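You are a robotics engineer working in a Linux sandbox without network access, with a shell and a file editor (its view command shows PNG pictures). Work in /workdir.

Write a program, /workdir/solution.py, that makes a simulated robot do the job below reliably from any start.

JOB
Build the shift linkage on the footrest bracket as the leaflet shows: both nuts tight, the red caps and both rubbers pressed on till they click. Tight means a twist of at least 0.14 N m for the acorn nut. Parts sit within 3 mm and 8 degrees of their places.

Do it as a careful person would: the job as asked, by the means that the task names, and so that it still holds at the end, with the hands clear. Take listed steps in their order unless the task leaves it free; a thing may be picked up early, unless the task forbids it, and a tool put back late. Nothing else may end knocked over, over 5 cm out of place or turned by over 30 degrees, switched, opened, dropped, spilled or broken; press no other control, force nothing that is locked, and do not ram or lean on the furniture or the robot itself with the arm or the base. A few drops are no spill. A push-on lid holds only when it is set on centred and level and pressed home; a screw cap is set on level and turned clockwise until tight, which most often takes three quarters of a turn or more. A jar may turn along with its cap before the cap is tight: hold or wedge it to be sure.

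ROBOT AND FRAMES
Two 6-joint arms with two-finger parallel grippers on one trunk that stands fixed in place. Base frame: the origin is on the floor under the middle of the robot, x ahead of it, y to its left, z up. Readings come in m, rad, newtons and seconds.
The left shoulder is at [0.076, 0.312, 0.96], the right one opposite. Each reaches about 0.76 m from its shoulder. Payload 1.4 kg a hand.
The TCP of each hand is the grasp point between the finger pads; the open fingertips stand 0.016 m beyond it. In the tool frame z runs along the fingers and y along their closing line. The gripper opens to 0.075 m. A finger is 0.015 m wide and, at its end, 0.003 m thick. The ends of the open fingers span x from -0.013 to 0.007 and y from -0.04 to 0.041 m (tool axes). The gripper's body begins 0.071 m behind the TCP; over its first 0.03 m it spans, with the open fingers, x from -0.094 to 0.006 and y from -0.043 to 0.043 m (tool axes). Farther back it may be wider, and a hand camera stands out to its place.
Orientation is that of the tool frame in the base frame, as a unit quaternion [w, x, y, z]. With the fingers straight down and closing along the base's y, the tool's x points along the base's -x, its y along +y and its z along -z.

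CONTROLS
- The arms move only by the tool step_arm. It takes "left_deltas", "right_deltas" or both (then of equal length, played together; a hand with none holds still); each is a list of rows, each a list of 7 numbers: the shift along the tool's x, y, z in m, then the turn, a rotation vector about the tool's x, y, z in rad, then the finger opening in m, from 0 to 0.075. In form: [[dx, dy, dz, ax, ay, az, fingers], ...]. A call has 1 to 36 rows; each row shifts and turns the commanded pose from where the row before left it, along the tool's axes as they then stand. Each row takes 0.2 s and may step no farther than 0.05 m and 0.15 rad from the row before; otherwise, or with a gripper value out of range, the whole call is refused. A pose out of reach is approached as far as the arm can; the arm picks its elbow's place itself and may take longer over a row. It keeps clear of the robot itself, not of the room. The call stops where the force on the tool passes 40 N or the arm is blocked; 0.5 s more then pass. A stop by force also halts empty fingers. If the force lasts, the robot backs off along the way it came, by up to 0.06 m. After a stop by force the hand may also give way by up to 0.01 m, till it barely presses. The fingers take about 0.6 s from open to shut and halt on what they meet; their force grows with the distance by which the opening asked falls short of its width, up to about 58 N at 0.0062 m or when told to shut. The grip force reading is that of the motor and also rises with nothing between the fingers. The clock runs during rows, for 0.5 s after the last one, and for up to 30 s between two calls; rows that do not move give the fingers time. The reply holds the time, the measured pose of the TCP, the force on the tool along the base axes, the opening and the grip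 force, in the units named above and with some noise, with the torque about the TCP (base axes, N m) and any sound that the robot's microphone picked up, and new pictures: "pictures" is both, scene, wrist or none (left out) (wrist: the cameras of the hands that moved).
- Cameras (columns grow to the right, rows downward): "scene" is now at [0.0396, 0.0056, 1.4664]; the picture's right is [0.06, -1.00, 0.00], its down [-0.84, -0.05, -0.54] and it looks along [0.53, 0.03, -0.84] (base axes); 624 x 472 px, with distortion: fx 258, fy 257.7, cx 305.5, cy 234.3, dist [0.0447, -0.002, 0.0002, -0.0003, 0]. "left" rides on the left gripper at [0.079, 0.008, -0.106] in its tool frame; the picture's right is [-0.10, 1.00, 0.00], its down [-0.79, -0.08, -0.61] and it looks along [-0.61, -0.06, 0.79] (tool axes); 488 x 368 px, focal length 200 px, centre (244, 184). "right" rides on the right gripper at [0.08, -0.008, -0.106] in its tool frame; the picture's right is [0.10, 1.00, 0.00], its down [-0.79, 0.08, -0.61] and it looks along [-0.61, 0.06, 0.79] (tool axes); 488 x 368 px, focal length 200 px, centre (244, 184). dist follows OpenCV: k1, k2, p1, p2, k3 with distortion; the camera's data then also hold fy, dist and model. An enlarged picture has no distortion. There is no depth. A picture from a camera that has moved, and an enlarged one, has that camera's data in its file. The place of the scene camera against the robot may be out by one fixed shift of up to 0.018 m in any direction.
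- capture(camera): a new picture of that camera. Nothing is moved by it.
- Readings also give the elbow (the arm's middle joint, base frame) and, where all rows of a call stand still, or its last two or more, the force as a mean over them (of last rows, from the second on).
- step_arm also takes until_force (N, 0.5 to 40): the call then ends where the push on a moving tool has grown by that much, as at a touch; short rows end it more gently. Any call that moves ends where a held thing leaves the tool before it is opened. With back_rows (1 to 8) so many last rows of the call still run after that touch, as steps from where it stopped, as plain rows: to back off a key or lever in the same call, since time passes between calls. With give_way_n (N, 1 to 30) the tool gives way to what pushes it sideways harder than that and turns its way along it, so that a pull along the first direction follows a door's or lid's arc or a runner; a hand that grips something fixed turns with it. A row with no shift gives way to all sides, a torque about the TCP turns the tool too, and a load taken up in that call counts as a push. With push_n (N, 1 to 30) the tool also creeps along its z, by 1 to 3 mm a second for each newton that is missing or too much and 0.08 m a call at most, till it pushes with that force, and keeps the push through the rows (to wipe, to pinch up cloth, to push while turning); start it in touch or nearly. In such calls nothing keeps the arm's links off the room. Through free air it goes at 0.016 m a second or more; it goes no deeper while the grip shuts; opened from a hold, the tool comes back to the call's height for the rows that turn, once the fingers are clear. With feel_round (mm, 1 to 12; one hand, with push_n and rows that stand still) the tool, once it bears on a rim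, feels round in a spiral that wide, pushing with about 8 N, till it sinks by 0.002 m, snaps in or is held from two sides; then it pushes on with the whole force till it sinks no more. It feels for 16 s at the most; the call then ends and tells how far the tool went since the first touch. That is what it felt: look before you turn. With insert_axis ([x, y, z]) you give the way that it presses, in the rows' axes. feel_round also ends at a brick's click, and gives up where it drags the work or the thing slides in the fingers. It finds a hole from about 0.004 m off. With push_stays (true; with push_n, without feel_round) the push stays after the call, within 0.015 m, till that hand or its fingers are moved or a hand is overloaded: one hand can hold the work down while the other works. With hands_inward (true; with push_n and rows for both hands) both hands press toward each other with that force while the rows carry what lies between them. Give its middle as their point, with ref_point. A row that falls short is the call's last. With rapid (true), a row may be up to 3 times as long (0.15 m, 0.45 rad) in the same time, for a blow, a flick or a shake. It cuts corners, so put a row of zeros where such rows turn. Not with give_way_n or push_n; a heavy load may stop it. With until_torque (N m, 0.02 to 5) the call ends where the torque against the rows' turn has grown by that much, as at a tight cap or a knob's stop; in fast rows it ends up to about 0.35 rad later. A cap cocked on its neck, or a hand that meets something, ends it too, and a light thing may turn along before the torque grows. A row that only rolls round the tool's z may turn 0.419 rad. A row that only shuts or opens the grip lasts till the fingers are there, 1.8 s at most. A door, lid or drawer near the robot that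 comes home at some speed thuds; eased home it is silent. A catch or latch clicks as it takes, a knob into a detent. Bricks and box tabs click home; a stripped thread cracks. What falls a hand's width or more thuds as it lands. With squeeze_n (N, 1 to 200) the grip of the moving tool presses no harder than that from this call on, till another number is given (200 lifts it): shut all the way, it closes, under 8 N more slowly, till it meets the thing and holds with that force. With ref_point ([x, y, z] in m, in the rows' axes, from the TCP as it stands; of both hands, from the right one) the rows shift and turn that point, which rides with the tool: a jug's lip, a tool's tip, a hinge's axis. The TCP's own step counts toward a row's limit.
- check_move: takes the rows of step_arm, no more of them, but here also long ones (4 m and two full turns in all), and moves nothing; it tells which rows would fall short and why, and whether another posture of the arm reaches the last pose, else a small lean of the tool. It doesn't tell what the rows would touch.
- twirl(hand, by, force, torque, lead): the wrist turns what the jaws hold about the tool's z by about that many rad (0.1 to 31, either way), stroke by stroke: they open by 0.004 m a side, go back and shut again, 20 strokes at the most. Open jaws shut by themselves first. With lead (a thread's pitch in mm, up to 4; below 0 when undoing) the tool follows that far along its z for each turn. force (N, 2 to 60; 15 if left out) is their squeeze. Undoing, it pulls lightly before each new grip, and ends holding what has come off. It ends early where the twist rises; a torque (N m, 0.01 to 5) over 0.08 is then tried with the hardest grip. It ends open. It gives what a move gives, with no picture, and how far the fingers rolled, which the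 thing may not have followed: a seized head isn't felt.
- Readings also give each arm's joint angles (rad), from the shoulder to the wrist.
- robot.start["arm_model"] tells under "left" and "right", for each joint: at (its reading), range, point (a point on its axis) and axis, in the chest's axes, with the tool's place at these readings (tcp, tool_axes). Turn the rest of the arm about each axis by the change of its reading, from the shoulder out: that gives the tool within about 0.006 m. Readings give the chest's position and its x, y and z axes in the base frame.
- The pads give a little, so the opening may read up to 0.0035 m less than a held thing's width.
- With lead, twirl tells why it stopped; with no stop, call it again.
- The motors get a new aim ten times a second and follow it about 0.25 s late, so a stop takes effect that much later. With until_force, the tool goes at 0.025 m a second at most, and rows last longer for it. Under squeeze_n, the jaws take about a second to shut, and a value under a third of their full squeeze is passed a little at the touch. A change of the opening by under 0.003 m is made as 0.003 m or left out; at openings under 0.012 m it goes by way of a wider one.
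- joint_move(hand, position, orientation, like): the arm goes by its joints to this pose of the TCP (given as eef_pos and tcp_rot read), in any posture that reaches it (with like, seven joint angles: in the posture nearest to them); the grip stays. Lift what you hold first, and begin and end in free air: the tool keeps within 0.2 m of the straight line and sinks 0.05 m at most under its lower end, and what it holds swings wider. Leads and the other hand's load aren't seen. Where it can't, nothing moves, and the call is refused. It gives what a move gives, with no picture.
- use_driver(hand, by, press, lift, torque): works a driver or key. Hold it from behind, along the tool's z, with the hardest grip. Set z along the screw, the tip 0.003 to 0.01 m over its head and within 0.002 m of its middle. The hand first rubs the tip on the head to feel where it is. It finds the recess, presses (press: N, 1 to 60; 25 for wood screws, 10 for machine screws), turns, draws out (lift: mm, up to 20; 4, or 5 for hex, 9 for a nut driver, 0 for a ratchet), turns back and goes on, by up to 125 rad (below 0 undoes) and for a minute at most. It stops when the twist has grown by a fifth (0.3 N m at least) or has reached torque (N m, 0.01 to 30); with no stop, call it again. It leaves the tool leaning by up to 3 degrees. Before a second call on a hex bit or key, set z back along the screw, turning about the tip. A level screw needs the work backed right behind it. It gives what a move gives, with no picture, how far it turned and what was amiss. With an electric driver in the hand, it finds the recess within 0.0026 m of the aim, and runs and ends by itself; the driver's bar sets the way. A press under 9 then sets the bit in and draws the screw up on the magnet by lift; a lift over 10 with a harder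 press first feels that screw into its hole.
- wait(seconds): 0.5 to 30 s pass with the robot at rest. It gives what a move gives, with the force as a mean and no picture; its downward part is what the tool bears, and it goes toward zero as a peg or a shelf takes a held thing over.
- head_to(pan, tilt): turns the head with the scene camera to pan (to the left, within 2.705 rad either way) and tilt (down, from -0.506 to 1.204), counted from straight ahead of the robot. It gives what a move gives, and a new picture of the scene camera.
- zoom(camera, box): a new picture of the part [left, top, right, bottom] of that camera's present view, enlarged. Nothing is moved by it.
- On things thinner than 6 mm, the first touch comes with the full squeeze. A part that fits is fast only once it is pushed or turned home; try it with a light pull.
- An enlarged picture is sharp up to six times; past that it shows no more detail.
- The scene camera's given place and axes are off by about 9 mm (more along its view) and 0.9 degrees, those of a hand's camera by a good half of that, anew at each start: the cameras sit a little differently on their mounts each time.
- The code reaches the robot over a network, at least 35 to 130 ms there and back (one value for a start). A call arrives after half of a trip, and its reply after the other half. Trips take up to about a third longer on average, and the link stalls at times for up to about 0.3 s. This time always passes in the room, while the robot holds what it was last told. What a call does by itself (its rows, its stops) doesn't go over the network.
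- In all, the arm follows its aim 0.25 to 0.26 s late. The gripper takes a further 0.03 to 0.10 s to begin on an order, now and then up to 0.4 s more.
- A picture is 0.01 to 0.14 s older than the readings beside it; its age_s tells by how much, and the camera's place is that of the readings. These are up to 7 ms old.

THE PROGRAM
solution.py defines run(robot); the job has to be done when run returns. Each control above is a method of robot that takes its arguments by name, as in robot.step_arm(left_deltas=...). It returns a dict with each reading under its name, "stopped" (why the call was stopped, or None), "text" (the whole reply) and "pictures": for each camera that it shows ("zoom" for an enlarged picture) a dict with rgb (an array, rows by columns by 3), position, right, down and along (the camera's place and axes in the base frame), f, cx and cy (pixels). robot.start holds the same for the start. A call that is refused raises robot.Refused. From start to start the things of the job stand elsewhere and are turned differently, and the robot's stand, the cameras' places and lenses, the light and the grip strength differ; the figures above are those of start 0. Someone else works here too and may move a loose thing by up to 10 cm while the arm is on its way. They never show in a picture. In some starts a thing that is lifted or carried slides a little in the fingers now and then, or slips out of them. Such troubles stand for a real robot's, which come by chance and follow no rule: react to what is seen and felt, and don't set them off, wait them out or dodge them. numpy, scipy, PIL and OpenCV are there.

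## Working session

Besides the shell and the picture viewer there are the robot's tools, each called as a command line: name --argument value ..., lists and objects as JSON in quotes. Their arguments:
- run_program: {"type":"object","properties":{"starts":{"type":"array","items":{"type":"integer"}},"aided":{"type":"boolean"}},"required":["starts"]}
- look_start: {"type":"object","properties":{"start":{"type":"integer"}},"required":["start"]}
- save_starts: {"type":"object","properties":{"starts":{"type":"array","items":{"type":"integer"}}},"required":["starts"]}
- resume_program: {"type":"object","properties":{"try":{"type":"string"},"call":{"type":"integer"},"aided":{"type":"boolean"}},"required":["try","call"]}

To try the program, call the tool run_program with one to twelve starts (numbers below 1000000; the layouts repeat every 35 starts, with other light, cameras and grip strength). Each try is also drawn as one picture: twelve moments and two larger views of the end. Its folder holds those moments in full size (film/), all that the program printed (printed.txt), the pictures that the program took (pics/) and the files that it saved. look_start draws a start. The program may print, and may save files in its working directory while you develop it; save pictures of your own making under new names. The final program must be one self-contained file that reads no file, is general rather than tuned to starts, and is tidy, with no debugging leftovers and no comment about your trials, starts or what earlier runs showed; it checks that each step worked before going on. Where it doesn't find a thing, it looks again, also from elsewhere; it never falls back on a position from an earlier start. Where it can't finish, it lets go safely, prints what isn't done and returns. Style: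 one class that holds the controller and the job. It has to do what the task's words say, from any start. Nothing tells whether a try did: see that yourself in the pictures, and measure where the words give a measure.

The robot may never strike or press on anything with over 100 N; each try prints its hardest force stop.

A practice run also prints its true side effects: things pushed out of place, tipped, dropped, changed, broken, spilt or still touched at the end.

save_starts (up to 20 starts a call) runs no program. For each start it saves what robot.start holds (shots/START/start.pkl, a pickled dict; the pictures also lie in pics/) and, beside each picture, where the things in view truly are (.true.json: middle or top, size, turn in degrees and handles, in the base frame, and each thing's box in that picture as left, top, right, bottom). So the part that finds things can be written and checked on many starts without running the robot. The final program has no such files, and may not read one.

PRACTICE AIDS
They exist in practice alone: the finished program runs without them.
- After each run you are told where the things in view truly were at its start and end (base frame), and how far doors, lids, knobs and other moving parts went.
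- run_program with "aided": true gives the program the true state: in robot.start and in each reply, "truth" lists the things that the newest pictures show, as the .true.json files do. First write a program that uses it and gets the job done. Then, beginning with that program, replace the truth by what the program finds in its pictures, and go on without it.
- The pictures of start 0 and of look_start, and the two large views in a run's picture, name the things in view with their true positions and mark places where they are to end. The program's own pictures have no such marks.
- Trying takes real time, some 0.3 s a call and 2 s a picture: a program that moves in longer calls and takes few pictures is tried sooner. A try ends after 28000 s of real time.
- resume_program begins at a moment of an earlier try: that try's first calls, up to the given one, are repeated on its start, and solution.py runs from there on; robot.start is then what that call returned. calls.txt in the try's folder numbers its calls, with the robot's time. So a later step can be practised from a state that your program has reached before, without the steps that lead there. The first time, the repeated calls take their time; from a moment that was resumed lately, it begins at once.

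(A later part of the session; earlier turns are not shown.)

View /workdir/tmp/a.png

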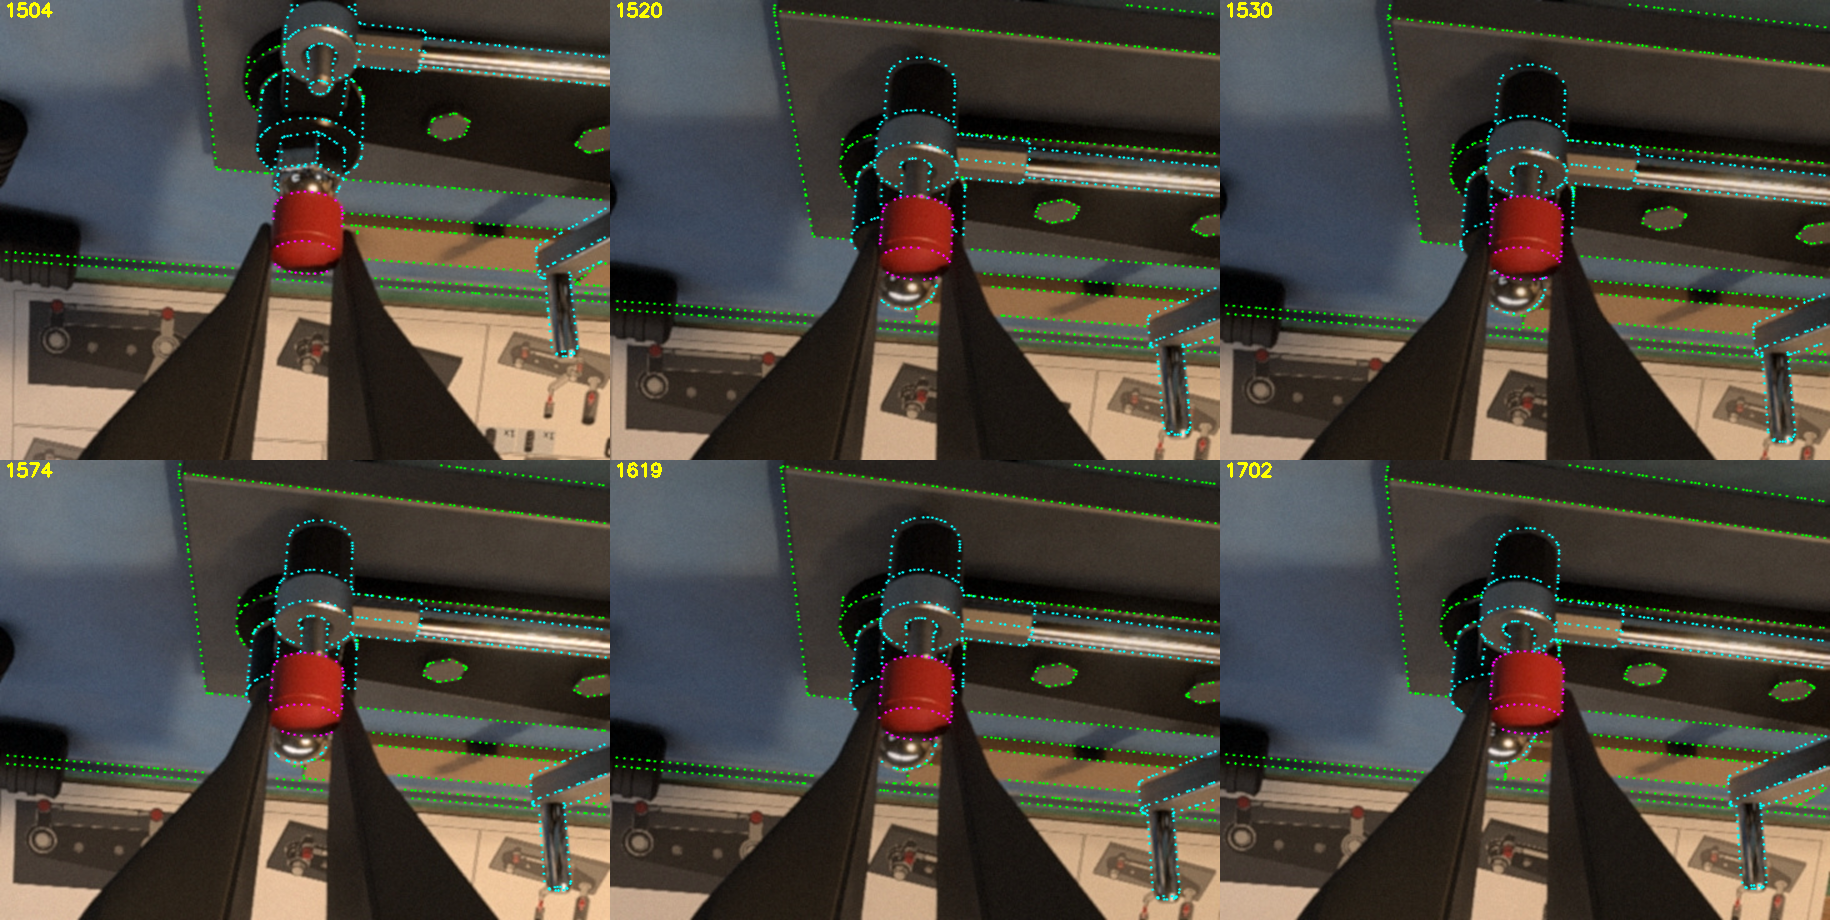

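```bash
cd /workdir; awk '$1>=1505 && $1<=1600' runs/047_start15/log.txt | grep -vE "CHECK" | sed -E -e 's/    look sc [^ ]+//' -e 's/built.*held [^ ]+ slid \[[^]]*\]//' -e 's/ T \[.*//' -e 's/yaw [^ ]+//' -e 's/\.0 / /g' | cut -c1-140
```

```text
1505 step r 3 cmd [-2.9 0.9 -27.5] at [-51.6 -100.7 81.1] F [-0.4 0.3 0.2]
1506 step r 1 cmd [-0.3 0.1 1.0] at [-52 -101.6 80.8] F [-0.4 -0.1 -0.7]
1507 step r 1 cmd [-0 0.6 1.2] at [-52.8 -101.2 81.0] F [0.5 -0.6 -0.1]
1508 step r 1 cmd [0.5 0.5 1.0] at [-52.4 -100.5 81.6] F [-0.9 -1.1 -0.6]
1510  d [0.8 0.8 -0.2 -0 -0.1 -0.3] aim -4.2  at [-53.6 -99.6 62.6] tilt [1.8 -0.1]  TRUE [-52 -100 68.0] t1 y-18.0
1511 step r 1 cmd [3.2 0.2 -0.5] at [-50.1 -98.6 80.5] F [1.9 0 0.7]
1512 step r 1 cmd [1 -0.7 0.2] at [-49.5 -99.4 80.7] F [0.7 0.4 -0.3]
1514  d [0.5 0.6 -0.7 0 -0 0.2] aim -4.7  at [-50.5 -98.7 61.1] tilt [0.2 -0.3]  TRUE [-49 -99 67.0] t1 y-18.0
1515 step r 1 cmd [0.4 -0.2 -2.5] at [-47.7 -98.2 80.6] F [0.3 -0.8 0.2]
1517  d [0.9 -0.8 0.3 0.1 -0.1 -0.1] aim -1.7  at [-48 -98.9 61.9] tilt [-0.5 -0.2]  TRUE [-47 -99 68.0] t1 y-19.0
1518 step r 1 cmd [-1.1 -0.7 -2.6] at [-47 -99.6 79.2] F [-0.7 0 -0.4]
1520  d [-0.3 0.3 -0.3 -0 0 0.0] aim -0.9  at [-48.5 -99.2 60.0] tilt [-0.7 -0.3]  TRUE [-48 -99 66.0] t1 y-19.0
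1521 step r 1 cmd [-0.7 -0.6 -2.5] at [-47.1 -99.8 78.9] F [0.3 0.2 4.1]
1523  d [-0.3 0.6 0.1 -0 -0 0.1] aim 1.6  at [-48.5 -99.1 60.1] tilt [-0.7 -0.3]  TRUE [-48 -99 66.0] t1 y-19.0
1524 step r 1 cmd [-4 -2.1 -3.4] at [-47.8 -98.9 78.8] F [-1.6 -0.7 2.6]
1526  d [0.4 -0.3 0.3 0.1 -0 -0.1] aim 4.7  at [-48.6 -99.1 60.2] tilt [-0.6 -0.3]  TRUE [-48 -99 66.0] t1 y-19.0
1526 TAP 4 False
1527 step r 3 cmd [4.4 3.9 4.9] at [-47.7 -98.7 79.4] F [-0.1 0.2 0.9]
1528 step r 1 cmd [-1 -1.4 4.0] at [-49.2 -100.1 79.3] F [-0.8 0 0.6]
1530  d [-0.1 0.8 -0.1 -0 -0.1 0.1] aim -3.7  at [-47.3 -99.2 58.5] tilt [0.2 0.0]  TRUE [-50 -100 66.0] t1 y-18.0
1531 step r 1 cmd [-1.9 -0.8 3.4] at [-50.4 -100.7 79.4] F [0.1 -0.1 -0.1]
1532 step r 1 cmd [-1.2 0.1 3.2] at [-50.7 -100.2 84.5] F [2.1 1.7 -0.2]
1533 step r 1 cmd [-0.8 -0.1 -1.3] at [-51 -100.1 84.3] F [0.7 0.6 0.2]
1534 step r 1 cmd [-0.6 -0.2 -1.2] at [-52.9 -100.6 82.7] F [0.2 0.7 -0.2]
1536  d [0.2 -0.4 -0.1 0 0.2 0.0] aim -4.5  at [-54.6 -101.1 63.9] tilt [0.4 0.1]  TRUE [-53 -101 69.0] t1 y-18.0
1537 step r 1 cmd [4.5 0.7 -1.1] at [-51.5 -101.8 82.7] F [-2.1 -0.7 -0.1]
1538 step r 1 cmd [3.2 1.1 -1.3] at [-47.9 -99.7 81.1] F [0.9 -0.2 0.6]
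1540  d [-0.1 1.1 -0.5 -0.1 -0.2 0.0] aim -3.5  at [-49.6 -98.6 61.9] tilt [-0.1 -0.1]  TRUE [-48 -99 68.0] t1 y-18.0
1541 step r 1 cmd [-0.1 -0.3 -2.5] at [-46.8 -97.9 79.7] F [-0.3 -0.3 0.6]
1543  d [-0.1 0.1 0.3 0.1 0.2 -0.1] aim -1.9  at [-48.6 -97.7 61.3] tilt [-0.2 -0.2]  TRUE [-47 -98 67.0] t1 y-18.0
1544 step r 1 cmd [-0.7 -0.5 -2.6] at [-46.8 -96.3 78.8] F [0.5 -0.5 2.2]
1546  d [0.9 -0.9 0.2 0 -0.2 -0.0] aim -0.7  at [-47.5 -97.2 60.3] tilt [-0.5 -0.3]  TRUE [-46 -97 66.0] t1 y-18.0
1547 step r 2 cmd [-1.4 -1.7 -2.6] at [-45 -98.8 79.3] F [-0.2 -0.4 3.3]
1549  d [-0.5 1.3 -0.6 -0 -0.1 0.2] aim 2.1  at [-46.9 -97.4 59.9] tilt [-0.9 -0.4]  TRUE [-46 -97 66.0] t1 y-18.0
1550 step r 1 cmd [-5.1 -2.8 -3.5] at [-45.8 -97.5 78.7] F [-1.2 0 3.4]
1552  d [0.2 -0 0.2 0.1 0 -0.1] aim 5.4  at [-47 -97.3 60.2] tilt [-0.7 -0.6]  TRUE [-46 -97 66.0] t1 y-18.0
1553 step r 1 cmd [-5 -3.4 -3.5] at [-45.8 -98.6 78.9] F [-0.8 0.3 3.1]
1555  d [0.2 0.9 0 0 -0.1 0.1] aim 8.5  at [-47.1 -97.5 60.1] tilt [-0.8 -0.7]  TRUE [-46 -98 66.0] t1 y-18.0
1556 step r 1 cmd [-4.9 -3.2 -3.5] at [-45.9 -98.1 79.0] F [1 1.3 3.2]
1558  d [0 0.4 -0 0 0.1 0.0] aim 11.7  at [-47.3 -97.6 60.3] tilt [-0.8 -0.6]  TRUE [-46 -98 66.0] t1 y-18.0
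1559 step r 1 cmd [-4.8 -3.2 -3.5] at [-46.4 -98 78.5] F [0.5 0.2 4.9]
1561  d [0.1 -0 0.5 -0.1 -0.2 -0.0] aim 14  at [-47.8 -97.9 60.3] tilt [-0.7 -0.6]  TRUE [-46 -98 66.0] t1 y-18.0
1562 step r 1 cmd [-4.4 -2.9 -3.5] at [-46.7 -98.6 79.0] F [1.3 1 5.8]
1564  d [0.1 0.4 0.1 0.1 0 0.0] aim 16.8  at [-48.1 -98.1 60.3] tilt [-0.7 -0.5]  TRUE [-47 -98 66.0] t1 y-18.0
1564 TAP 7 False
1565 step r 3 cmd [24.5 17.3 20.2] at [-46.6 -96.1 79.4] F [-1.9 -1.6 0.7]
1566 step r 1 cmd [-1.8 -4.2 3.8] at [-48.5 -99.9 79.8] F [0 0.1 0.0]
1568  d [-0.7 -0.6 -0.7 -0.2 0.3 0.0] aim -3.1  at [-47.3 -100.4 58.3] tilt [0.6 0.0]  TRUE [-49 -101 66.0] t1 y-17.0
1569 step r 1 cmd [-4.2 -0.3 3.3] at [-51.8 -102 80.7] F [1 0.4 -0.3]
1570 step r 1 cmd [-1 0.8 1.1] at [-54.9 -103.2 81.6] F [1.5 1.3 -0.5]
1571 step r 1 cmd [1 1.7 0.6] at [-54.8 -103.1 81.4] F [-2.4 -0.7 -0.8]
1572 step r 1 cmd [0.9 1.6 0.8] at [-54.2 -100.7 83.0] F [0.6 -0.1 -0.7]
1574  d [1.5 -0.2 -0.3 0 -0.2 -0.0] aim -5.3  at [-54.1 -100.9 63.8] tilt [0.5 0.1]  TRUE [-53 -101 70.0] t1 y-18.0
1575 step r 1 cmd [4 0.9 -1.1] at [-50.8 -99.8 82.8] F [0 -1.3 -0.2]
1576 step r 1 cmd [1.4 0 -1.3] at [-49.1 -99.4 81.6] F [-1 0.4 0.2]
1578  d [-0.7 0.2 -0.1 0.1 0.1 -0.0] aim -4  at [-51.2 -99.2 62.6] tilt [0.2 -0.1]  TRUE [-50 -100 69.0] t1 y-18.0
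1579 step r 1 cmd [0.7 -0.6 -0.4] at [-49.4 -99.6 80.5] F [-1.4 -0.2 0.3]
1581  d [-0 0.5 -0 0 -0 0.1] aim -4.6  at [-50.8 -99.1 61.6] tilt [0.2 -0.1]  TRUE [-50 -99 68.0] t1 y-18.0
1582 step r 1 cmd [0.5 -0.7 0.2] at [-48.8 -99.4 80.9] F [-1.5 -0.5 0.9]
1584  d [-0.1 0.3 0 -0.1 0.1 -0.0] aim -4.5  at [-50.3 -99.1 62.0] tilt [0.1 -0.1]  TRUE [-49 -99 68.0] t1 y-18.0
1585 step r 1 cmd [0.3 -0.7 -2.6] at [-47.8 -99.1 79.8] F [0 0 1.3]
1587  d [0.3 -0.3 0.1 0 -0.1 -0.1] aim -3  at [-48.8 -99.4 61.0] tilt [-0.1 0.1]  TRUE [-48 -100 67.0] t1 y-18.0
1588 step r 1 cmd [-0.7 -0.5 -2.6] at [-45.8 -99.3 78.9] F [0.3 -0.1 0.2]
1590  d [-0.2 0.7 -0 -0 -0.1 0.0] aim -1.6  at [-47.1 -98.6 59.9] tilt [-0.6 -0.1]  TRUE [-46 -99 66.0] t1 y-18.0
1591 step r 2 cmd [-1.6 -1.1 -2.6] at [-46.1 -98.8 78.9] F [-0.4 -0.2 3.1]
1593  d [0.1 0.1 -0 -0 0.1 -0.0] aim 0.9  at [-47.1 -98.6 60.0] tilt [-0.8 -0.3]  TRUE [-46 -99 66.0] t2 y-18.0
1594 step r 1 cmd [-5 -2.7 -3.5] at [-46.4 -98.1 78.9] F [-0.9 -0.9 3.2]
1596  d [0.6 -0.4 -0.2 0 -0 0.0] aim 4.3  at [-46.8 -98.4 59.8] tilt [-0.8 -0.3]  TRUE [-46 -99 66.0] t2 y-18.0
1597 step r 1 cmd [-5.1 -2.7 -3.6] at [-46.3 -98.9 78.7] F [-0.9 0 4.0]
1599  d [0.3 0.2 0.2 0.1 -0 -0.1] aim 7.4  at [-47 -98.6 59.9] tilt [-1.1 -0.5]  TRUE [-46 -99 66.0] t2 y-18.0
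1600 step r 1 cmd [-5 -2.7 -3.5] at [-46.1 -99.7 78.9] F [-0.3 0 2.6]
```

```bash
cd /workdir; ls; wc -l src/*; ls runs | tail -20; free -m; df -h /workdir | tail -1
```

```text
__pycache__
dev
mont.py
pics
runs
shots
solution.py
src
start0
tmp
   153 src/a_geom.py
   114 src/b_shape.py
   276 src/c_parts.py
   152 src/d_vision.py
   328 src/e_find.py
    81 src/f_arm.py
   241 src/g_plan.py
    46 src/h_steps.py
   701 src/i_ctrl.py
  2092 total
045_start14
045_start15
045_start4
045_start6
045_start8
045_start9
046_start0
046_start1
046_start2
046_start3
047_start12
047_start13
047_start15
047_start16
047_start4
047_start6
047_start8
047_start9
old0
old1
               total        used        free      shared  buff/cache   available
Mem:            3984         353        3275          13         581        3631
Swap:              0           0           0
/dev/vda        252G  5.5G   76G   7% /
```

```bash
cd /workdir; cat src/i_*.py | head -420
```

```text
class Fitter:
    """Drives the robot through the job."""

    def __init__(self, robot):
        self.robot = robot
        self.readings, self.clicks = {}, 0
        chest = np.array(robot.start["chest position"])
        self.arms = [make_arm(hand, make_chain(robot.start["arm_model"][hand], chest)) for hand in HANDS]
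        self.head = self.clutter = self.maps = self.first_scene = None
        self.loose, self.built, self.missed, self.troubled = [], {}, [], set()
        self.take_in(robot.start)

    # ------------------------------------------------------------ talking to the robot

    def call(self, name, **arguments):
        try:
            reply = getattr(self.robot, name)(**arguments)
        except self.robot.Refused as refusal:
            raise RuntimeError(f"the robot refused: {refusal}") from refusal
        self.take_in(reply)
        return reply

    def take_in(self, reply):
        self.readings.update(reply)
        self.clicks += len(re.findall(r"heard:.*(?:snap|click)", reply["text"]))
        for arm in self.arms:
            q = backward(arm.chain, self.read_pose(arm))
            note_motion(arm, q if np.isfinite(q).all() else np.delete(self.reading(arm, "joint angles"), 2))

    def reading(self, arm, name):
        return np.array(self.readings[f"{arm.hand}_{name}"])

    def width(self, arm):
        return 1000 * float(self.reading(arm, "width"))

    def read_pose(self, arm):
        R = Rotation.from_quat(np.roll(self.reading(arm, "tcp_rot"), -1)).as_matrix()
        return pose(self.reading(arm, "eef_pos") * 1000, R)

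    def picture(self, camera):
        return make_view(self.call("capture", camera=camera)["pictures"][camera])

    def zoom(self, camera, view, pixel, factor):
        half = view.size / 2 / factor
        middle = np.clip(pixel, half, view.size - half)
        return make_view(self.call("zoom", camera=camera, box=[*map(float, middle - half), *map(float, middle + half)])
                         ["pictures"]["zoom"])

    # ------------------------------------------------------------ moving

    def follow(self, arm, path, **options):
        """Plays a path of joint readings as steps of the tool; returns why it was stopped, or None."""
        if not np.isfinite(path).all():
            raise RuntimeError(f"the {arm.hand} arm cannot reach that far")
        start, poses = arm.q, forward(arm.chain, refined(arm, path + arm.strain))[0]
        steps = inv(poses[:-1]) @ poses[1:]
        rows = np.c_[steps[:, :3, 3] / 1000, rotvec(steps[:, :3, :3]),
                     np.full(len(steps), 0 if arm.held else arm.opening / 1000)]
        reached = True
        for first in range(0, len(rows), 36):
            reply = self.call("step_arm", **{f"{arm.hand}_deltas": rows[first:first + 36].tolist()}, **options)
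            if arm.held and self.width(arm) < arm.held.width / 2:
                lost, arm.held, arm.opening, arm.strain = arm.held, None, 0, np.zeros(6)
                raise RuntimeError(f"the {lost.kind} has slipped out of the fingers")
            if reply["stopped"]:
                arm.strain = np.zeros(6)
                return reply["stopped"]
            reached &= "out of reach" not in reply["text"]
        arm.strain = (arm.strain + (path[-1] - path[0]) - (arm.q - start)) * reached
        return None

    def move(self, arm, goal, spacing=10, push=0, point=(0, 0, 0)):
        """Goes straight to a pose, and presses down at a point of the tool by push newtons more."""
        path = joints_for(arm, line(true_pose(arm), goal, spacing))
        path = path[:np.cumprod(np.isfinite(path).all(1)).sum()]
        if len(path) > 1:
            self.follow(arm, path + np.linspace(0, strain_for(arm, push, point), len(path)))

    def go_toward(self, arm, goal, **options):
        """Goes straight toward a pose as far as the arm reaches."""
        path = joints_for(arm, line(true_pose(arm), goal, 5))
        count = np.cumprod(joint_room(arm.chain, path) > 0).sum()
        if count > 1:
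            self.follow(arm, path[:count], **options)

    def back_off(self, arm, distance):
        self.go_toward(arm, drawn_back(true_pose(arm), distance))

    def stand(self, arm, rows=1, **options):
        return self.follow(arm, np.tile(arm.q, (rows + 1, 1)), **options)

    def relax(self, arm):
        """Takes back what the joints' aims have run ahead while the tool was held up."""
        self.follow(arm, np.linspace(arm.q, arm.q - arm.strain, 4))

    def travel(self, arm, goal):
        arm.strain = np.zeros(6)
        stop = self.follow(arm, route(arm, self.maps, goal))
        arm.strain = np.zeros(6)
        if stop or np.linalg.norm(gap(true_pose(arm), goal)[:3]) > 40:
            raise RuntimeError(f"the {arm.hand} arm was stopped on its way: {stop or 'out of reach'}")

    def park(self, arm):
        if abs(arm.q - arm.parked).max() > 0.1:
            self.travel(arm, true_pose(arm, arm.parked))

    def open_hand(self, arm, opening):
        arm.held, arm.opening = None, opening
        self.stand(arm, 2)

    def settle(self, arm, goal, tolerance):
        """Corrects by the joint readings until the tool is near a goal; True if it was there already.

        A tool that is held up from below is not pressed on.
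        """
        for count in range(6):
            error = gap(true_pose(arm), goal)
            if aim_depth(arm) > 10:
                error[2] = max(error[2], 0)
            if (abs(error) < np.repeat(tolerance, (2, 1, 3))).all():
                return count == 0
            self.move(arm, nudged(true_pose(arm), error * np.where(abs(error) > np.repeat((3, 0.02), 3), 1, GAINS)))
        return False

    def guide(self, arm, aim, tolerance, part=None):
        """Corrects and looks until the tool is where aim() wants it."""
        for _ in range(4):
            if self.settle(arm, aim(), tolerance):
                return
            self.look(arm, part)

    # ------------------------------------------------------------ seeing

    def find_station(self):
        """Finds the station with the head camera and tells the arms where they stand."""
        for arm in self.arms:
            self.follow(arm, np.array([arm.q, arm.parked]))
        for pan in (0.15, -0.25, 0.55):
            wide = make_view(self.call("head_to", pan=pan, tilt=0.98)["pictures"]["scene"])
            view = self.zoom("scene", wide, wide.centre, 465 / wide.f)
            station = target(STATION, EYE)
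            guesses = [inv(view.pose) @ turn(EZ, pan - 0.15) @ pose([x, y, 744]) @ turn(EZ, yaw + 0.15 - pan)
                       for x, y, yaw in product((400, 480, 560), (-80, 20, 120, 220), (-0.06, 0, 0.06))]
            self.head, _ = find_carrier([view], inv(guesses[16]), spread(200, 0.3), EYE, [station], (), guesses, 45, 2)
            if station.score > 0.3:
                self.head_views()
                work = view.pose @ inv(self.head)
                for arm in self.arms:
                    arm.base = pose(self.head[:3, 3]) @ turn(EZ, -heading(work)) @ pose(-view.pose[:3, 3])
                return
        raise RuntimeError("the bracket is not in sight")

    def close_views(self, name, wide, camera, focal_length):
        return [self.zoom(name, wide, project(wide, apply(inv(camera), spot)), focal_length / wide.f)
                for spot in product((-70, 130), (-290, 0, 290), (0,))]

    def head_views(self):
        wide = self.picture("scene")
        views = [self.zoom("scene", wide, wide.centre, 465 / wide.f), *self.close_views("scene", wide, self.head, 1400)]
        self.head, _ = match(views, self.head, spread(20, 0.03), EYE, [target(STATION, EYE)],
                             reaches=(20, 15, 11, 8, 5, 3, 2))
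        return views

    def survey(self):
        """Finds the loose parts with the head camera, first where they were last seen."""
        for arm in self.arms:
            self.park(arm)
        scene = overview(self.head_views(), self.head)
        self.clutter, self.first_scene = clutter_map(scene), self.first_scene or scene
        if "lever" in self.built:
            self.find_lever(scene)
        perched = [make_part(kind, pose(spot), KINDS[kind].ways[0]) for kind, spot in PERCHES.items()]
        known, self.loose, rivals = self.loose + perched, [], []
        for part in known:
            if part.kind in self.unseen() and not part.way.fallen:
                before = part.merit
                rate(part, scene, scene.tints.get(part.kind, scene.tints["any"]))
                if part.merit > max(before - 0.25, 0.7):
                    (rivals if part.kind in self.troubled and KINDS[part.kind].tumbles else self.loose).append(part)
        for kind in self.unseen():
            self.seek(scene, kind, rivals, novelty(scene, self.first_scene))
        self.update_maps()

    def find_lever(self, scene):
        """Finds how far the lever has swung on its pivot."""
        lever, back = self.built["lever"], inv(scene.camera)
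        screens = moved([(FIXTURES, EYE, 0.15)] + [(p.shape, p.pose, 0.15) for p in self.built.values() if p is not lever], back)
        swept = sweep(nearest_view(scene, lever), lever.shape, back @ lever.pose @ turns(120), 2, screens, keep=3)
        fits = [target(lever.shape, lever.pose @ turn(EZ, heading(inv(back @ lever.pose) @ T)), SWIVEL_DOUBT) for T in swept]
        for fit in fits:
            match(scene.close, scene.camera, spread(0, 0), EYE, [fit], screens, (4, 3, 2))
        if best_of(fits).score > 0.4:
            lever.pose = best_of(fits).pose

    def unseen(self):
        """The kinds of the parts that are neither built in nor found."""
        kinds = [step.kind for step in STEPS if step.name not in self.built]
        for part in self.loose:
            kinds.remove(part.kind)
        return sorted(kinds, key=SEARCH_ORDER.index)

    def seek(self, scene, kind, rivals, new):
        """Adds the likeliest part of a kind. After trouble with that kind, it may lie anyhow and on anything."""
        troubled, others = kind in self.troubled, [*self.loose, *self.built.values()]
        tint = free_tint(scene, kind, others, new * troubled)
        parts = candidates(scene.plan, tint, kind, KINDS[kind].ways, 9)
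        for way in KINDS[kind].tumbles if troubled else ():
            parts += candidates(scene.plan, tint * (grown(cv2.medianBlur(new, 5), 12) > 0.25), kind, [way], 6)
        ground = terrain(others) if troubled else None
        for part in parts:
            rate(part, scene, tint, ground)
        rivals = [part for part in rivals if part.kind == kind
                  and all(np.linalg.norm(middle_of(part) - middle_of(other)) > 12 for other in self.loose)]
        best = max(rivals + parts, default=None, key=lambda part: part.merit - 0.3 * self.misses(part.pose))
        if best and best.merit > (0.7 if troubled else 0.8):
            if best.way.fallen:
                best.way = fallen_way(KINDS[kind], best.pose)
            self.loose.append(best)

    def stances(self, arm, choices):
        """The tool poses, given for the left hand, that an arm can take on its own side."""
        T = np.array([pose(np.multiply(spot, [1, arm.side, 1])) @ downward(yaw * arm.side, lean)
                      for spot, yaw, lean in choices])
        return T[np.isfinite(stance_cost(arm, self.maps, T, 75, 0))]

    def find(self, kind):
        """The loose parts of a kind; where the head sees none, the hands look from over the tray."""
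        self.survey()
        for arm in self.arms:
            for T in self.stances(arm, LOOKOUTS):
                if not any(part.kind == kind for part in self.loose):
                    arm.opening = 75
                    self.travel(arm, T)
                    self.look(arm, close=False)
                    wide, camera = self.picture(arm.hand), true_pose(arm) @ arm.mount
                    scene = overview([wide, *self.close_views(arm.hand, wide, camera, 500)], camera)
                    self.seek(scene, kind, [], np.zeros_like(scene.tints["any"]))
                    self.update_maps()
            self.park(arm)
        return [part for part in self.loose if part.kind == kind]

    def update_maps(self, without=None):
        parts = [part for part in [*self.loose, *self.built.values()] if part is not without]
        self.maps = height_maps([(STATION, EYE)] + [(part.shape, part.pose) for part in parts], self.clutter)

    def calibrate(self, arm):
        """Finds the hand camera on its tool, and the arm's faults from views of the station."""
        self.open_hand(arm, 75)
        wide = self.picture(arm.hand)
        nominal = pose([79.5, 7.8 * arm.side, -106.2], (inv(self.read_pose(arm)) @ wide.pose)[:3, :3])
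        view = self.zoom(arm.hand, wide, (244, 230), 2.2)
        arm.mount = find_mount(view, self.width(arm), nominal)
        seen = 0
        for T in self.stances(arm, CALIBRATION_STANCES):
            self.travel(arm, T)
            seen += self.look(arm, close=False) > 0.35
        self.park(arm)
        if seen < 2:
            raise RuntimeError(f"the {arm.hand} hand's camera does not find the bracket")

    def close_up(self, arm, wide, point):
        return self.zoom(arm.hand, wide, project(wide, apply(inv(arm.mount), point)), 2.6)

    def look(self, arm, part=None, close=True):
        """Updates the poses of the tool, of what it holds, of what is built and of one loose part.

        Parts that are marked as astray are searched for. Returns the station's score.
        """
        views = [self.picture(arm.hand)]
        T, doubt = true_pose(arm), pose_doubt(arm)
        screens = hand_screens(self.width(arm))
        things = list(self.built.values())
        if arm.held:
            arm.held.shape = shape_in_grip(arm.held, self.width(arm))
            things.append(arm.held)
        station = target(STATION, EYE)
        targets = [station] + [target(p.shape, p.pose, p.doubt, riding=p is arm.held) for p in things]
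        start = find_tool(views[0], T, doubt, arm.mount, targets, screens)
        if part:
            screens += [(other.shape, inv(start) @ other.pose, 0.15) for other in self.loose
                        if other is not part and np.linalg.norm(gap(other.pose, part.pose)[:3]) < 130]
            camera = start @ arm.mount
            covers = moved(screens, inv(arm.mount)) + [(STATION, inv(camera), 0.15)]
            things.append(part)
            targets.append(follow_part(views[0], camera, part, covers))
        if close:
            focus = mouth(part, inv(start)) if part else mouth(arm.held, EYE) if arm.held else [0, 0, 18]
            views.append(self.close_up(arm, views[0], focus))
        T, information = match(views, T, doubt, arm.mount, targets, screens, (4, 3, 2, 2), start)
        pinned = arm.held and arm.held.kind == "rod" and arm.held.doubt is None
        if arm.held and not pinned and targets[len(self.built) + 1].score < 0.8 * arm.held.score:
            arm.held.astray = SLIDE_DOUBT
        lost = [(thing, found) for thing, found in zip(things, targets[1:]) if thing.astray is not None]
        for thing, found in lost:
            refit(views, T, arm.mount, found, targets, screens, thing.astray)
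            thing.astray, thing.pose = None, found.pose
        if lost:
            T, information = match(views, true_pose(arm), doubt, arm.mount, targets, screens, (3, 2, 2), T)
        if station.score > 0.3:
            note_sighting(arm, T, information)
        for thing, found in zip(things, targets[1:]):
            thing.score = found.score
            if found.score > 0.3 and found.doubt is not None:
                thing.pose = found.pose
                if thing is part:
                    thing.pose = true_pose(arm) @ inv(T) @ found.pose
                elif thing is arm.held:
                    thing.pose = along_sight(thing, found.pose, arm.mount[:3, 3], T[2, :3])
        return station.score

    # ------------------------------------------------------------ handling

    def check_direction(self, arm, part):
        """Makes sure, from close by, which end of a lying part is the open one."""
        T, axis = true_pose(arm), part.pose[:3, 2]
        view = self.close_up(arm, self.picture(arm.hand), apply(inv(T) @ part.pose, part.shape.points.mean(0)))
        part.trust += 0.1
        right_way_round(part, view, T @ arm.mount, moved(hand_screens(self.width(arm)), inv(arm.mount)))
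        if part.pose[:3, 2] @ axis < 0:
            part.trust = 1.0
            raise RuntimeError(f"the {part.kind} lies the other way round")

    def approach(self, arm, part, grip):
        """Brings the open fingers round a loose part, and sees to it that it is still there."""
        part.surveyed, part.score = part.pose, 0.0
        self.travel(arm, drawn_back(part.pose @ grip, 45))
        self.look(arm, part)
        if part.way.lying and part.score > 0.3:
            self.check_direction(arm, part)
        for distance, tolerance in ((30, (3, 5, 0.02)), (10, (2, 3, 0.015)), (0, (1.6, 1, 0.012))):
            self.guide(arm, lambda: drawn_back(part.pose @ grip, distance), tolerance, part)
            if distance and part.score < 0.3 or (abs(gap(part.surveyed, part.pose)) > np.repeat((15, 0.3), 3)).any():
                if self.misses(part.surveyed):
                    shun(part.way, grip)
                self.give_up(part, part.surveyed)
                self.back_off(arm, 45 - distance)
                raise RuntimeError(f"the {part.kind} is not where it was seen")
            if np.linalg.norm(gap(true_pose(arm), drawn_back(part.pose @ grip, distance))[:3]) > 12:
                shun(part.way, grip)
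                self.back_off(arm, 45 - distance)
                raise RuntimeError(f"the hand does not get to the {part.kind}")

    def misses(self, T):
        """How often a hand has come for a part at this pose in vain."""
        return sum(np.linalg.norm(gap(T, other)[:3]) < 10 and T[:3, 2] @ other[:3, 2] > 0.7 for other in self.missed)

    def forget(self, part):
        self.loose = [other for other in self.loose if other is not part]

    def give_up(self, part, T):
        """Forgets a part that could not be taken at T, so that it is searched for afresh."""
        self.forget(part)
        self.missed.append(T)

    def pick(self, part, plan):
        arm, grip = plan.arm, inv(part.pose) @ plan.pick
        arm.opening = plan.opening
        self.update_maps()
        self.approach(arm, part, grip)
        arm.opening = 0
        self.stand(arm, 3, squeeze_n=KINDS[part.kind].squeeze)
        if abs(self.width(arm) - plan.width + 1) > 4:
            shun(part.way, grip)
            self.forget(part)
            self.open_hand(arm, max(plan.opening, self.width(arm) + 6))
            self.back_off(arm, 45)
            raise RuntimeError(f"the fingers did not shut on the {part.kind}")
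        self.look(arm, part)
        offset = (inv(true_pose(arm)) @ part.pose @ grip)[:3, 3] * [1, 0, 1]
        held = arm.held = make_part(part.kind, pose(offset) @ inv(grip), part.way)
        held.grip, held.doubt, held.width, held.trust = held.pose, HELD_DOUBT, plan.width, part.trust
        arm.opening = self.width(arm)
        self.forget(part)
        self.update_maps()
        self.go_toward(arm, raised(true_pose(arm), 25))
        self.look(arm)

    def holder(self, arm, part, goal, free=False):
        """The tool pose that brings a part which rides with the tool to a goal."""
        return aligned(true_pose(arm) @ part.pose, goal, free) @ inv(part.pose)

    def height_over(self, arm, part, goal):
        return apply(true_pose(arm) @ part.pose, part.lead)[2] - apply(goal, part.lead)[2]

    def let_go(self, arm, rise):
        self.relax(arm)
        self.open_hand(arm, arm.held.width + 9)
        self.back_off(arm, rise)

    def set_down(self, arm, goal, way):
        part, free = arm.held, KINDS[arm.held.kind].symmetry == ROUND
        self.travel(arm, raised(goal, 30) @ inv(part.grip))
        self.look(arm)
        for height, tolerance in ((10, (3, 3, 0.015)), (0, (3, 0.8, 0.012))):
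            self.guide(arm, lambda: self.holder(arm, part, raised(goal, height), free), tolerance)
        self.loose.append(make_part(part.kind, goal, way))
        self.loose[-1].trust = part.trust
        self.let_go(arm, 45)
        self.update_maps()

    def line_up(self, arm, part, track, height, free=False):
        """Brings a part onto its track, which gives its pose for each height over its seat."""
        self.guide(arm, lambda: self.holder(arm, part, track(height), free), (1, 1.5, 0.01))

    def feed(self, arm, part, track, bottom, free, stride, forces):
        """Lowers a part along its track toward a height; False if it is held up.

        Where it is held up, the push grows in steps of forces[0] to forces[1].
        """
        height, force = self.height_over(arm, part, track(0)), 0
        while height > bottom and force < forces[1] and not self.clicks:
            drop, push = (0, forces[0]) if force > 2 else (np.clip(height - bottom + 1, 2, stride), 0)
            here, lower = (self.holder(arm, part, track(level), free) for level in (height, height - drop))
            step = gap(here, lower) + gap(true_pose(arm), here) * GAINS
            self.move(arm, nudged(true_pose(arm), step), 3, push, apply(part.pose, part.lead))
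            self.look(arm)
            before, height = height, self.height_over(arm, part, track(0))
            force = max(0, force + push + SPRING * (drop - before + height))
        return height <= bottom or self.clicks > 0
```

```bash
cd /workdir; sed -n 420,701p src/i_*.py
```

```text
    def tap_on(self, arm, track, height, enter, free):
        """Lines the held part up over a stud's top and lets it enter.

        Where it meets the top instead, it is lifted and aimed nearer to or farther from the camera.
        """
        part = arm.held
        for shift, force in TAPS:
            T = true_pose(arm)
            sight = apply(T, part.pose[:3, 3]) - apply(T, arm.mount[:3, 3])
            part.pose, part.doubt = pose(shift * unit(sight * [1, 1, 0]) @ T[:3, :3]) @ part.pose, None
            self.line_up(arm, part, track, height + 3.5, free)
            if enter(force):
                return
            self.relax(arm)
            self.move(arm, self.holder(arm, part, track(height + 6), free))
            part.doubt = HELD_DOUBT
            arm.doubt[24:, 24:] += np.diag(PLAY ** 2)
            self.look(arm)
        part.trust = -0.5
        raise RuntimeError(f"the {part.kind} does not go on")

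    def swing(self, arm, axis, angle, **options):
        """Sets the fingers, then turns the tool about an upright axis through a point."""
        angles = np.r_[0, np.linspace(0, angle, int(abs(angle) / 0.105) + 2)]
        spins = pose(axis) @ turn(EZ, angles) @ pose(-axis)
        return self.follow(arm, joints_for(arm, spins @ true_pose(arm)), **options)

    def twist(self, arm):
        """The wrist's torque against a clockwise turn."""
        return -self.reading(arm, "torque") @ self.read_pose(arm)[:3, 2]

    def catch_thread(self, arm, step, force):
        """Turns the nut by one stroke under a push; True if it then stands a light pull."""
        seat = self.seat(step)
        self.feed(arm, arm.held, partial(raised, seat), 0, True, 2.5, (1, force))
        if self.height_over(arm, arm.held, seat) > step.entry + 2.5:
            return False
        self.swing(arm, seat[:3, 3], -STROKE)
        self.relax(arm)
        before = self.height_over(arm, arm.held, seat)
        self.move(arm, true_pose(arm), push=-6, point=arm.held.pose[:3, 3])
        caught = self.height_over(arm, arm.held, seat) < before + 3
        if caught:
            self.relax(arm)
        else:
            arm.strain = np.zeros(6)
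            self.swing(arm, seat[:3, 3], STROKE)
        return caught

    def tighten(self, arm, axis, idle):
        """Turns on by small steps; True once the nut has twice borne well over the twist that is asked for."""
        firm = 0
        for _ in range(10):
            self.swing(arm, axis, -0.03, squeeze_n=45)
            self.stand(arm, 2)
            firm += self.twist(arm) - idle > 1.5 * TIGHT
            if firm == 2:
                return True
        return False

    def screw_down(self, arm, seat):
        """Turns the held nut, which has caught its thread, down stroke by stroke; True once it is tight.

        The fingertips follow the nut down, and stay clear of what it is screwed against.
        """
        nut, axis, T = arm.held, seat[:3, 3], true_pose(arm)
        lowest = pose(axis) @ turn(EZ, STROKE) @ pose(R=T[:3, :3]) @ pose([7 * T[2, 0] - 0.5, 0, -16])
        arm.held, idle, on_flats, tight = None, [], True, False
        for count in range(60):
            start = raised(lowest, max(12.5 - count / 4, 5.5))
            arm.opening, arm.strain = nut.width + 11, np.zeros(6)
            self.swing(arm, axis, gap(true_pose(arm), start)[5])
            if count % 4 == 0 or not on_flats:
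                self.look(arm)
            self.settle(arm, start, (1.8, 1.8, 0.03))
            arm.opening = 0
            stop = self.swing(arm, axis, -STROKE, until_torque=TIGHT, squeeze_n=20)
            on_flats = self.width(arm) > nut.width - 1.7
            if on_flats and not stop:
                idle.append(self.twist(arm))
            elif on_flats and self.tighten(arm, axis, np.median(idle or [0.05])):
                tight = True
                break
        arm.held, arm.strain = nut, np.zeros(6)
        return tight

    def hook_on(self, arm, step, flip):
        """Lowers the rod aslant onto the lever's pin, draws the lever round by it and finds the other pin."""
        def pin(part, height):
            return np.r_[apply(part.pose, [-CRANK, 0, 0])[:2], 42 + height]

        def first(height):
            return rod_pose(pin(lever, height), pin(crank, height + 11)) @ turn(EZ, flip)

        def second(height):
            return rod_pose(pin(crank, height), pin(lever, min(height, hooked))) @ turn(EZ, flip + np.pi)

        def enter(force):
            return self.feed(arm, rod, track, bottom, False, 2.5, (1, force + 2))

        rod, lever, crank, hooked = arm.held, self.built["lever"], self.built["shift arm"], 9.5
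        for track, end, bottom in ((first, 70, hooked), (second, -70, step.entry - 3.5)):
            rod.lead = apply(turn(EZ, -flip), end * EY)
            self.tap_on(arm, track, step.entry - 0.5, enter, False)
            for _ in range(int(abs(heading(lever.pose)) / 0.1) if track is first else 0):
                lever.pose = lever.pose @ turn(EZ, -np.clip(heading(lever.pose), -0.1, 0.1))
                self.settle(arm, self.holder(arm, rod, first(hooked)), (2, 2, 0.02))
                self.look(arm)
        rod.lead = np.zeros(3)
        self.feed(arm, rod, second, 1, False, 4, (2, 10))
        lever.astray = LEVER_ASTRAY
        self.look(arm)
        if self.height_over(arm, rod, second(0)) > 5 or abs(heading(lever.pose)) > 8 * DEG:
            raise RuntimeError("an eye of the rod has missed its pin")
        return second(0)

    def press_home(self, step):
        """Presses a part that stands on its stud with the shut fingertips until it clicks."""
        part = self.built[step.name]
        seat, length = self.seat(step), part.shape.points[:, 2].max()
        height = part.pose[2, 3] - seat[2, 3]
        self.update_maps(without=part)
        arm, T = plan_press(self.arms, self.maps, apply(seat, length * EZ), height + 20)
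        self.update_maps()
        arm.opening = 0
        self.travel(arm, raised(T, height + 20))
        self.look(arm)
        under, track = make_part(part.kind, inv(T) @ seat), partial(self.seat, step)
        self.line_up(arm, under, track, height + 5, True)
        self.feed(arm, under, track, -8, True, 5, (4, 36))
        part.fast = self.clicks > 0
        height = 0 if part.fast else self.height_over(arm, under, self.seat(step))
        part.pose = raised(aligned(part.pose, self.seat(step), True), max(height, 0))
        if height < -4.5:
            del self.built[step.name]
        self.update_maps()
        self.relax(arm)
        self.go_toward(arm, raised(true_pose(arm), 30))
        if not part.fast:
            raise RuntimeError("it has not clicked")
        self.look(arm)

    def seat(self, step, height=0, flip=0):
        return raised((self.built[step.on].pose if step.on else EYE) @ step.seat @ turn(EZ, flip), height)

    def slide_on(self, arm, step, track, free):
        """Lets the held part enter its stud, then the close fit lower down, and pushes it toward its seat."""
        def enter(force):
            forces = (1, force) if height == step.entry else (3, force + 8)
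            return self.feed(arm, part, track, height - depth, free, 2.5, forces)

        part, depth = arm.held, 8 if KINDS[step.kind].soft else 3
        for height in sorted({step.entry, step.snug}, reverse=True):
            self.tap_on(arm, track, height, enter, free)
        self.feed(arm, part, track, step.short + 1, free, 7, (3, 12 if step.kind in PUSH_FITS else 32))
        if step.kind not in PUSH_FITS and self.height_over(arm, part, track(0)) > step.short + 5:
            raise RuntimeError(f"the {part.kind} sticks on its way down")

    def place(self, step, plan):
        arm, part, free = plan.arm, plan.arm.held, step.turns == ROUND
        flip = heading(inv(self.seat(step)) @ plan.goal)
        flip -= wrap(flip, 2 * np.pi / step.turns)
        track = partial(self.seat, step, flip=flip)
        self.travel(arm, raised(plan.place, step.rise))
        if step.kind == "rod" or step.on == "lever":
            self.built["lever"].astray = LEVER_ASTRAY
        if step.kind == "cap":
            self.built[step.on].doubt = SWIVEL_DOUBT
        self.look(arm)
        self.clicks, fast = 0, True
        if step.kind == "rod":
            self.leave(arm, step, self.hook_on(arm, step, flip), fast)
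            return
        if step.kind == "nut":
            self.tap_on(arm, track, step.entry, partial(self.catch_thread, arm, step), free)
            fast = self.screw_down(arm, track(0))
        else:
            self.slide_on(arm, step, track, free)
            fast = step.kind not in PUSH_FITS or self.clicks > 0
        self.leave(arm, step, aligned(true_pose(arm) @ part.pose, track(0), free), fast)

    def leave(self, arm, step, seat, fast):
        """Lets go of a part that is on its stud, and looks whether it has stayed there."""
        height = 0 if fast else max(0, self.height_over(arm, arm.held, seat))
        part = self.built[step.name] = make_part(step.kind, raised(seat, height))
        part.fast = fast
        self.update_maps()
        self.let_go(arm, 40)
        if step.name == "pivot nut":
            lever = self.built["lever"]
            lever.pose, lever.doubt = STEPS[1].seat @ turn(EZ, heading(lever.pose)), SWIVEL_DOUBT
        part.doubt = LOOSE_LEVER_DOUBT if step.kind == "lever" else None
        part.astray = spread((0.3, 0.3, 0.7 if fast else 3), (0.03, 0.03, 0.05))
        self.look(arm)
        if step.kind != "lever":
            part.pose = raised(aligned(part.pose, seat, True), 0 if fast else max(0, part.pose[2, 3] - seat[2, 3]))
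        if part.score < 0.2 and step.kind not in PUSH_FITS:
            del self.built[step.name]
            raise RuntimeError("it is not on its stud")
        self.update_maps()

    def transfer(self, step):
        """Takes a loose part to its seat, or to a place from where a new grip gets it there."""
        parts, seat = self.find(step.kind), self.seat(step)
        if not parts:
            raise RuntimeError(f"no {step.kind} is in sight")
        part = min(parts, key=lambda part: (self.misses(part.pose), np.linalg.norm(part.pose[:2, 3] - seat[:2, 3])))
        self.update_maps(without=part)
        plan = plan_step(self.arms, self.maps, part, step, seat)
        if not plan:
            self.give_up(part, part.pose)
            raise RuntimeError(f"no grip brings the {part.kind} to its place")
        arm = plan.arm
        try:
            self.pick(part, plan)
            if plan.way is None:
                self.place(step, plan)
            else:
                self.set_down(arm, plan.goal, plan.way)
        except RuntimeError as trouble:
            if not arm.held:
                raise
            self.report(step, trouble)
            shun(part.way, inv(arm.held.grip))
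            self.relax(arm)
            self.go_toward(arm, raised(true_pose(arm), 25))
            self.set_down(arm, plan.pick @ arm.held.grip, part.way)

    def report(self, step, trouble):
        print(f"{step.name}: {trouble}")
        self.troubled.add(step.kind)

    def done(self, step):
        return step.name in self.built and self.built[step.name].fast

    def carry_out(self, step):
        for _ in range(TRIES):
            try:
                self.clear_hands()
                if step.name not in self.built:
                    self.transfer(step)
                elif step.kind in PUSH_FITS:
                    self.press_home(step)
            except RuntimeError as trouble:
                self.report(step, trouble)
            if self.done(step):
                return
        raise RuntimeError(f"the {step.name} is given up")

    def clear_hands(self):
        """Lowers what a hand still holds till it bears on something, lets go and parks both arms."""
        for arm in self.arms:
            if arm.held:
                lowest = apply(true_pose(arm) @ arm.held.pose, arm.held.shape.points)[:, 2].min()
                self.go_toward(arm, raised(true_pose(arm), -max(lowest, 1)), until_force=12)
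                self.let_go(arm, 40)
            self.park(arm)

    def prepare(self):
        self.find_station()
        self.survey()
        for arm in self.arms:
            self.calibrate(arm)

    def build(self):
        self.prepare()
        for step in STEPS:
            self.carry_out(step)

    def work(self):
        for stage in (self.build, self.clear_hands):
            try:
                stage()
            except RuntimeError as trouble:
                print(trouble)
        missing = [step.name for step in STEPS if not self.done(step)]
        print("Not done: " + ", ".join(missing) if missing else "The shift linkage is built.")


def run(robot):
    Fitter(robot).work()
```

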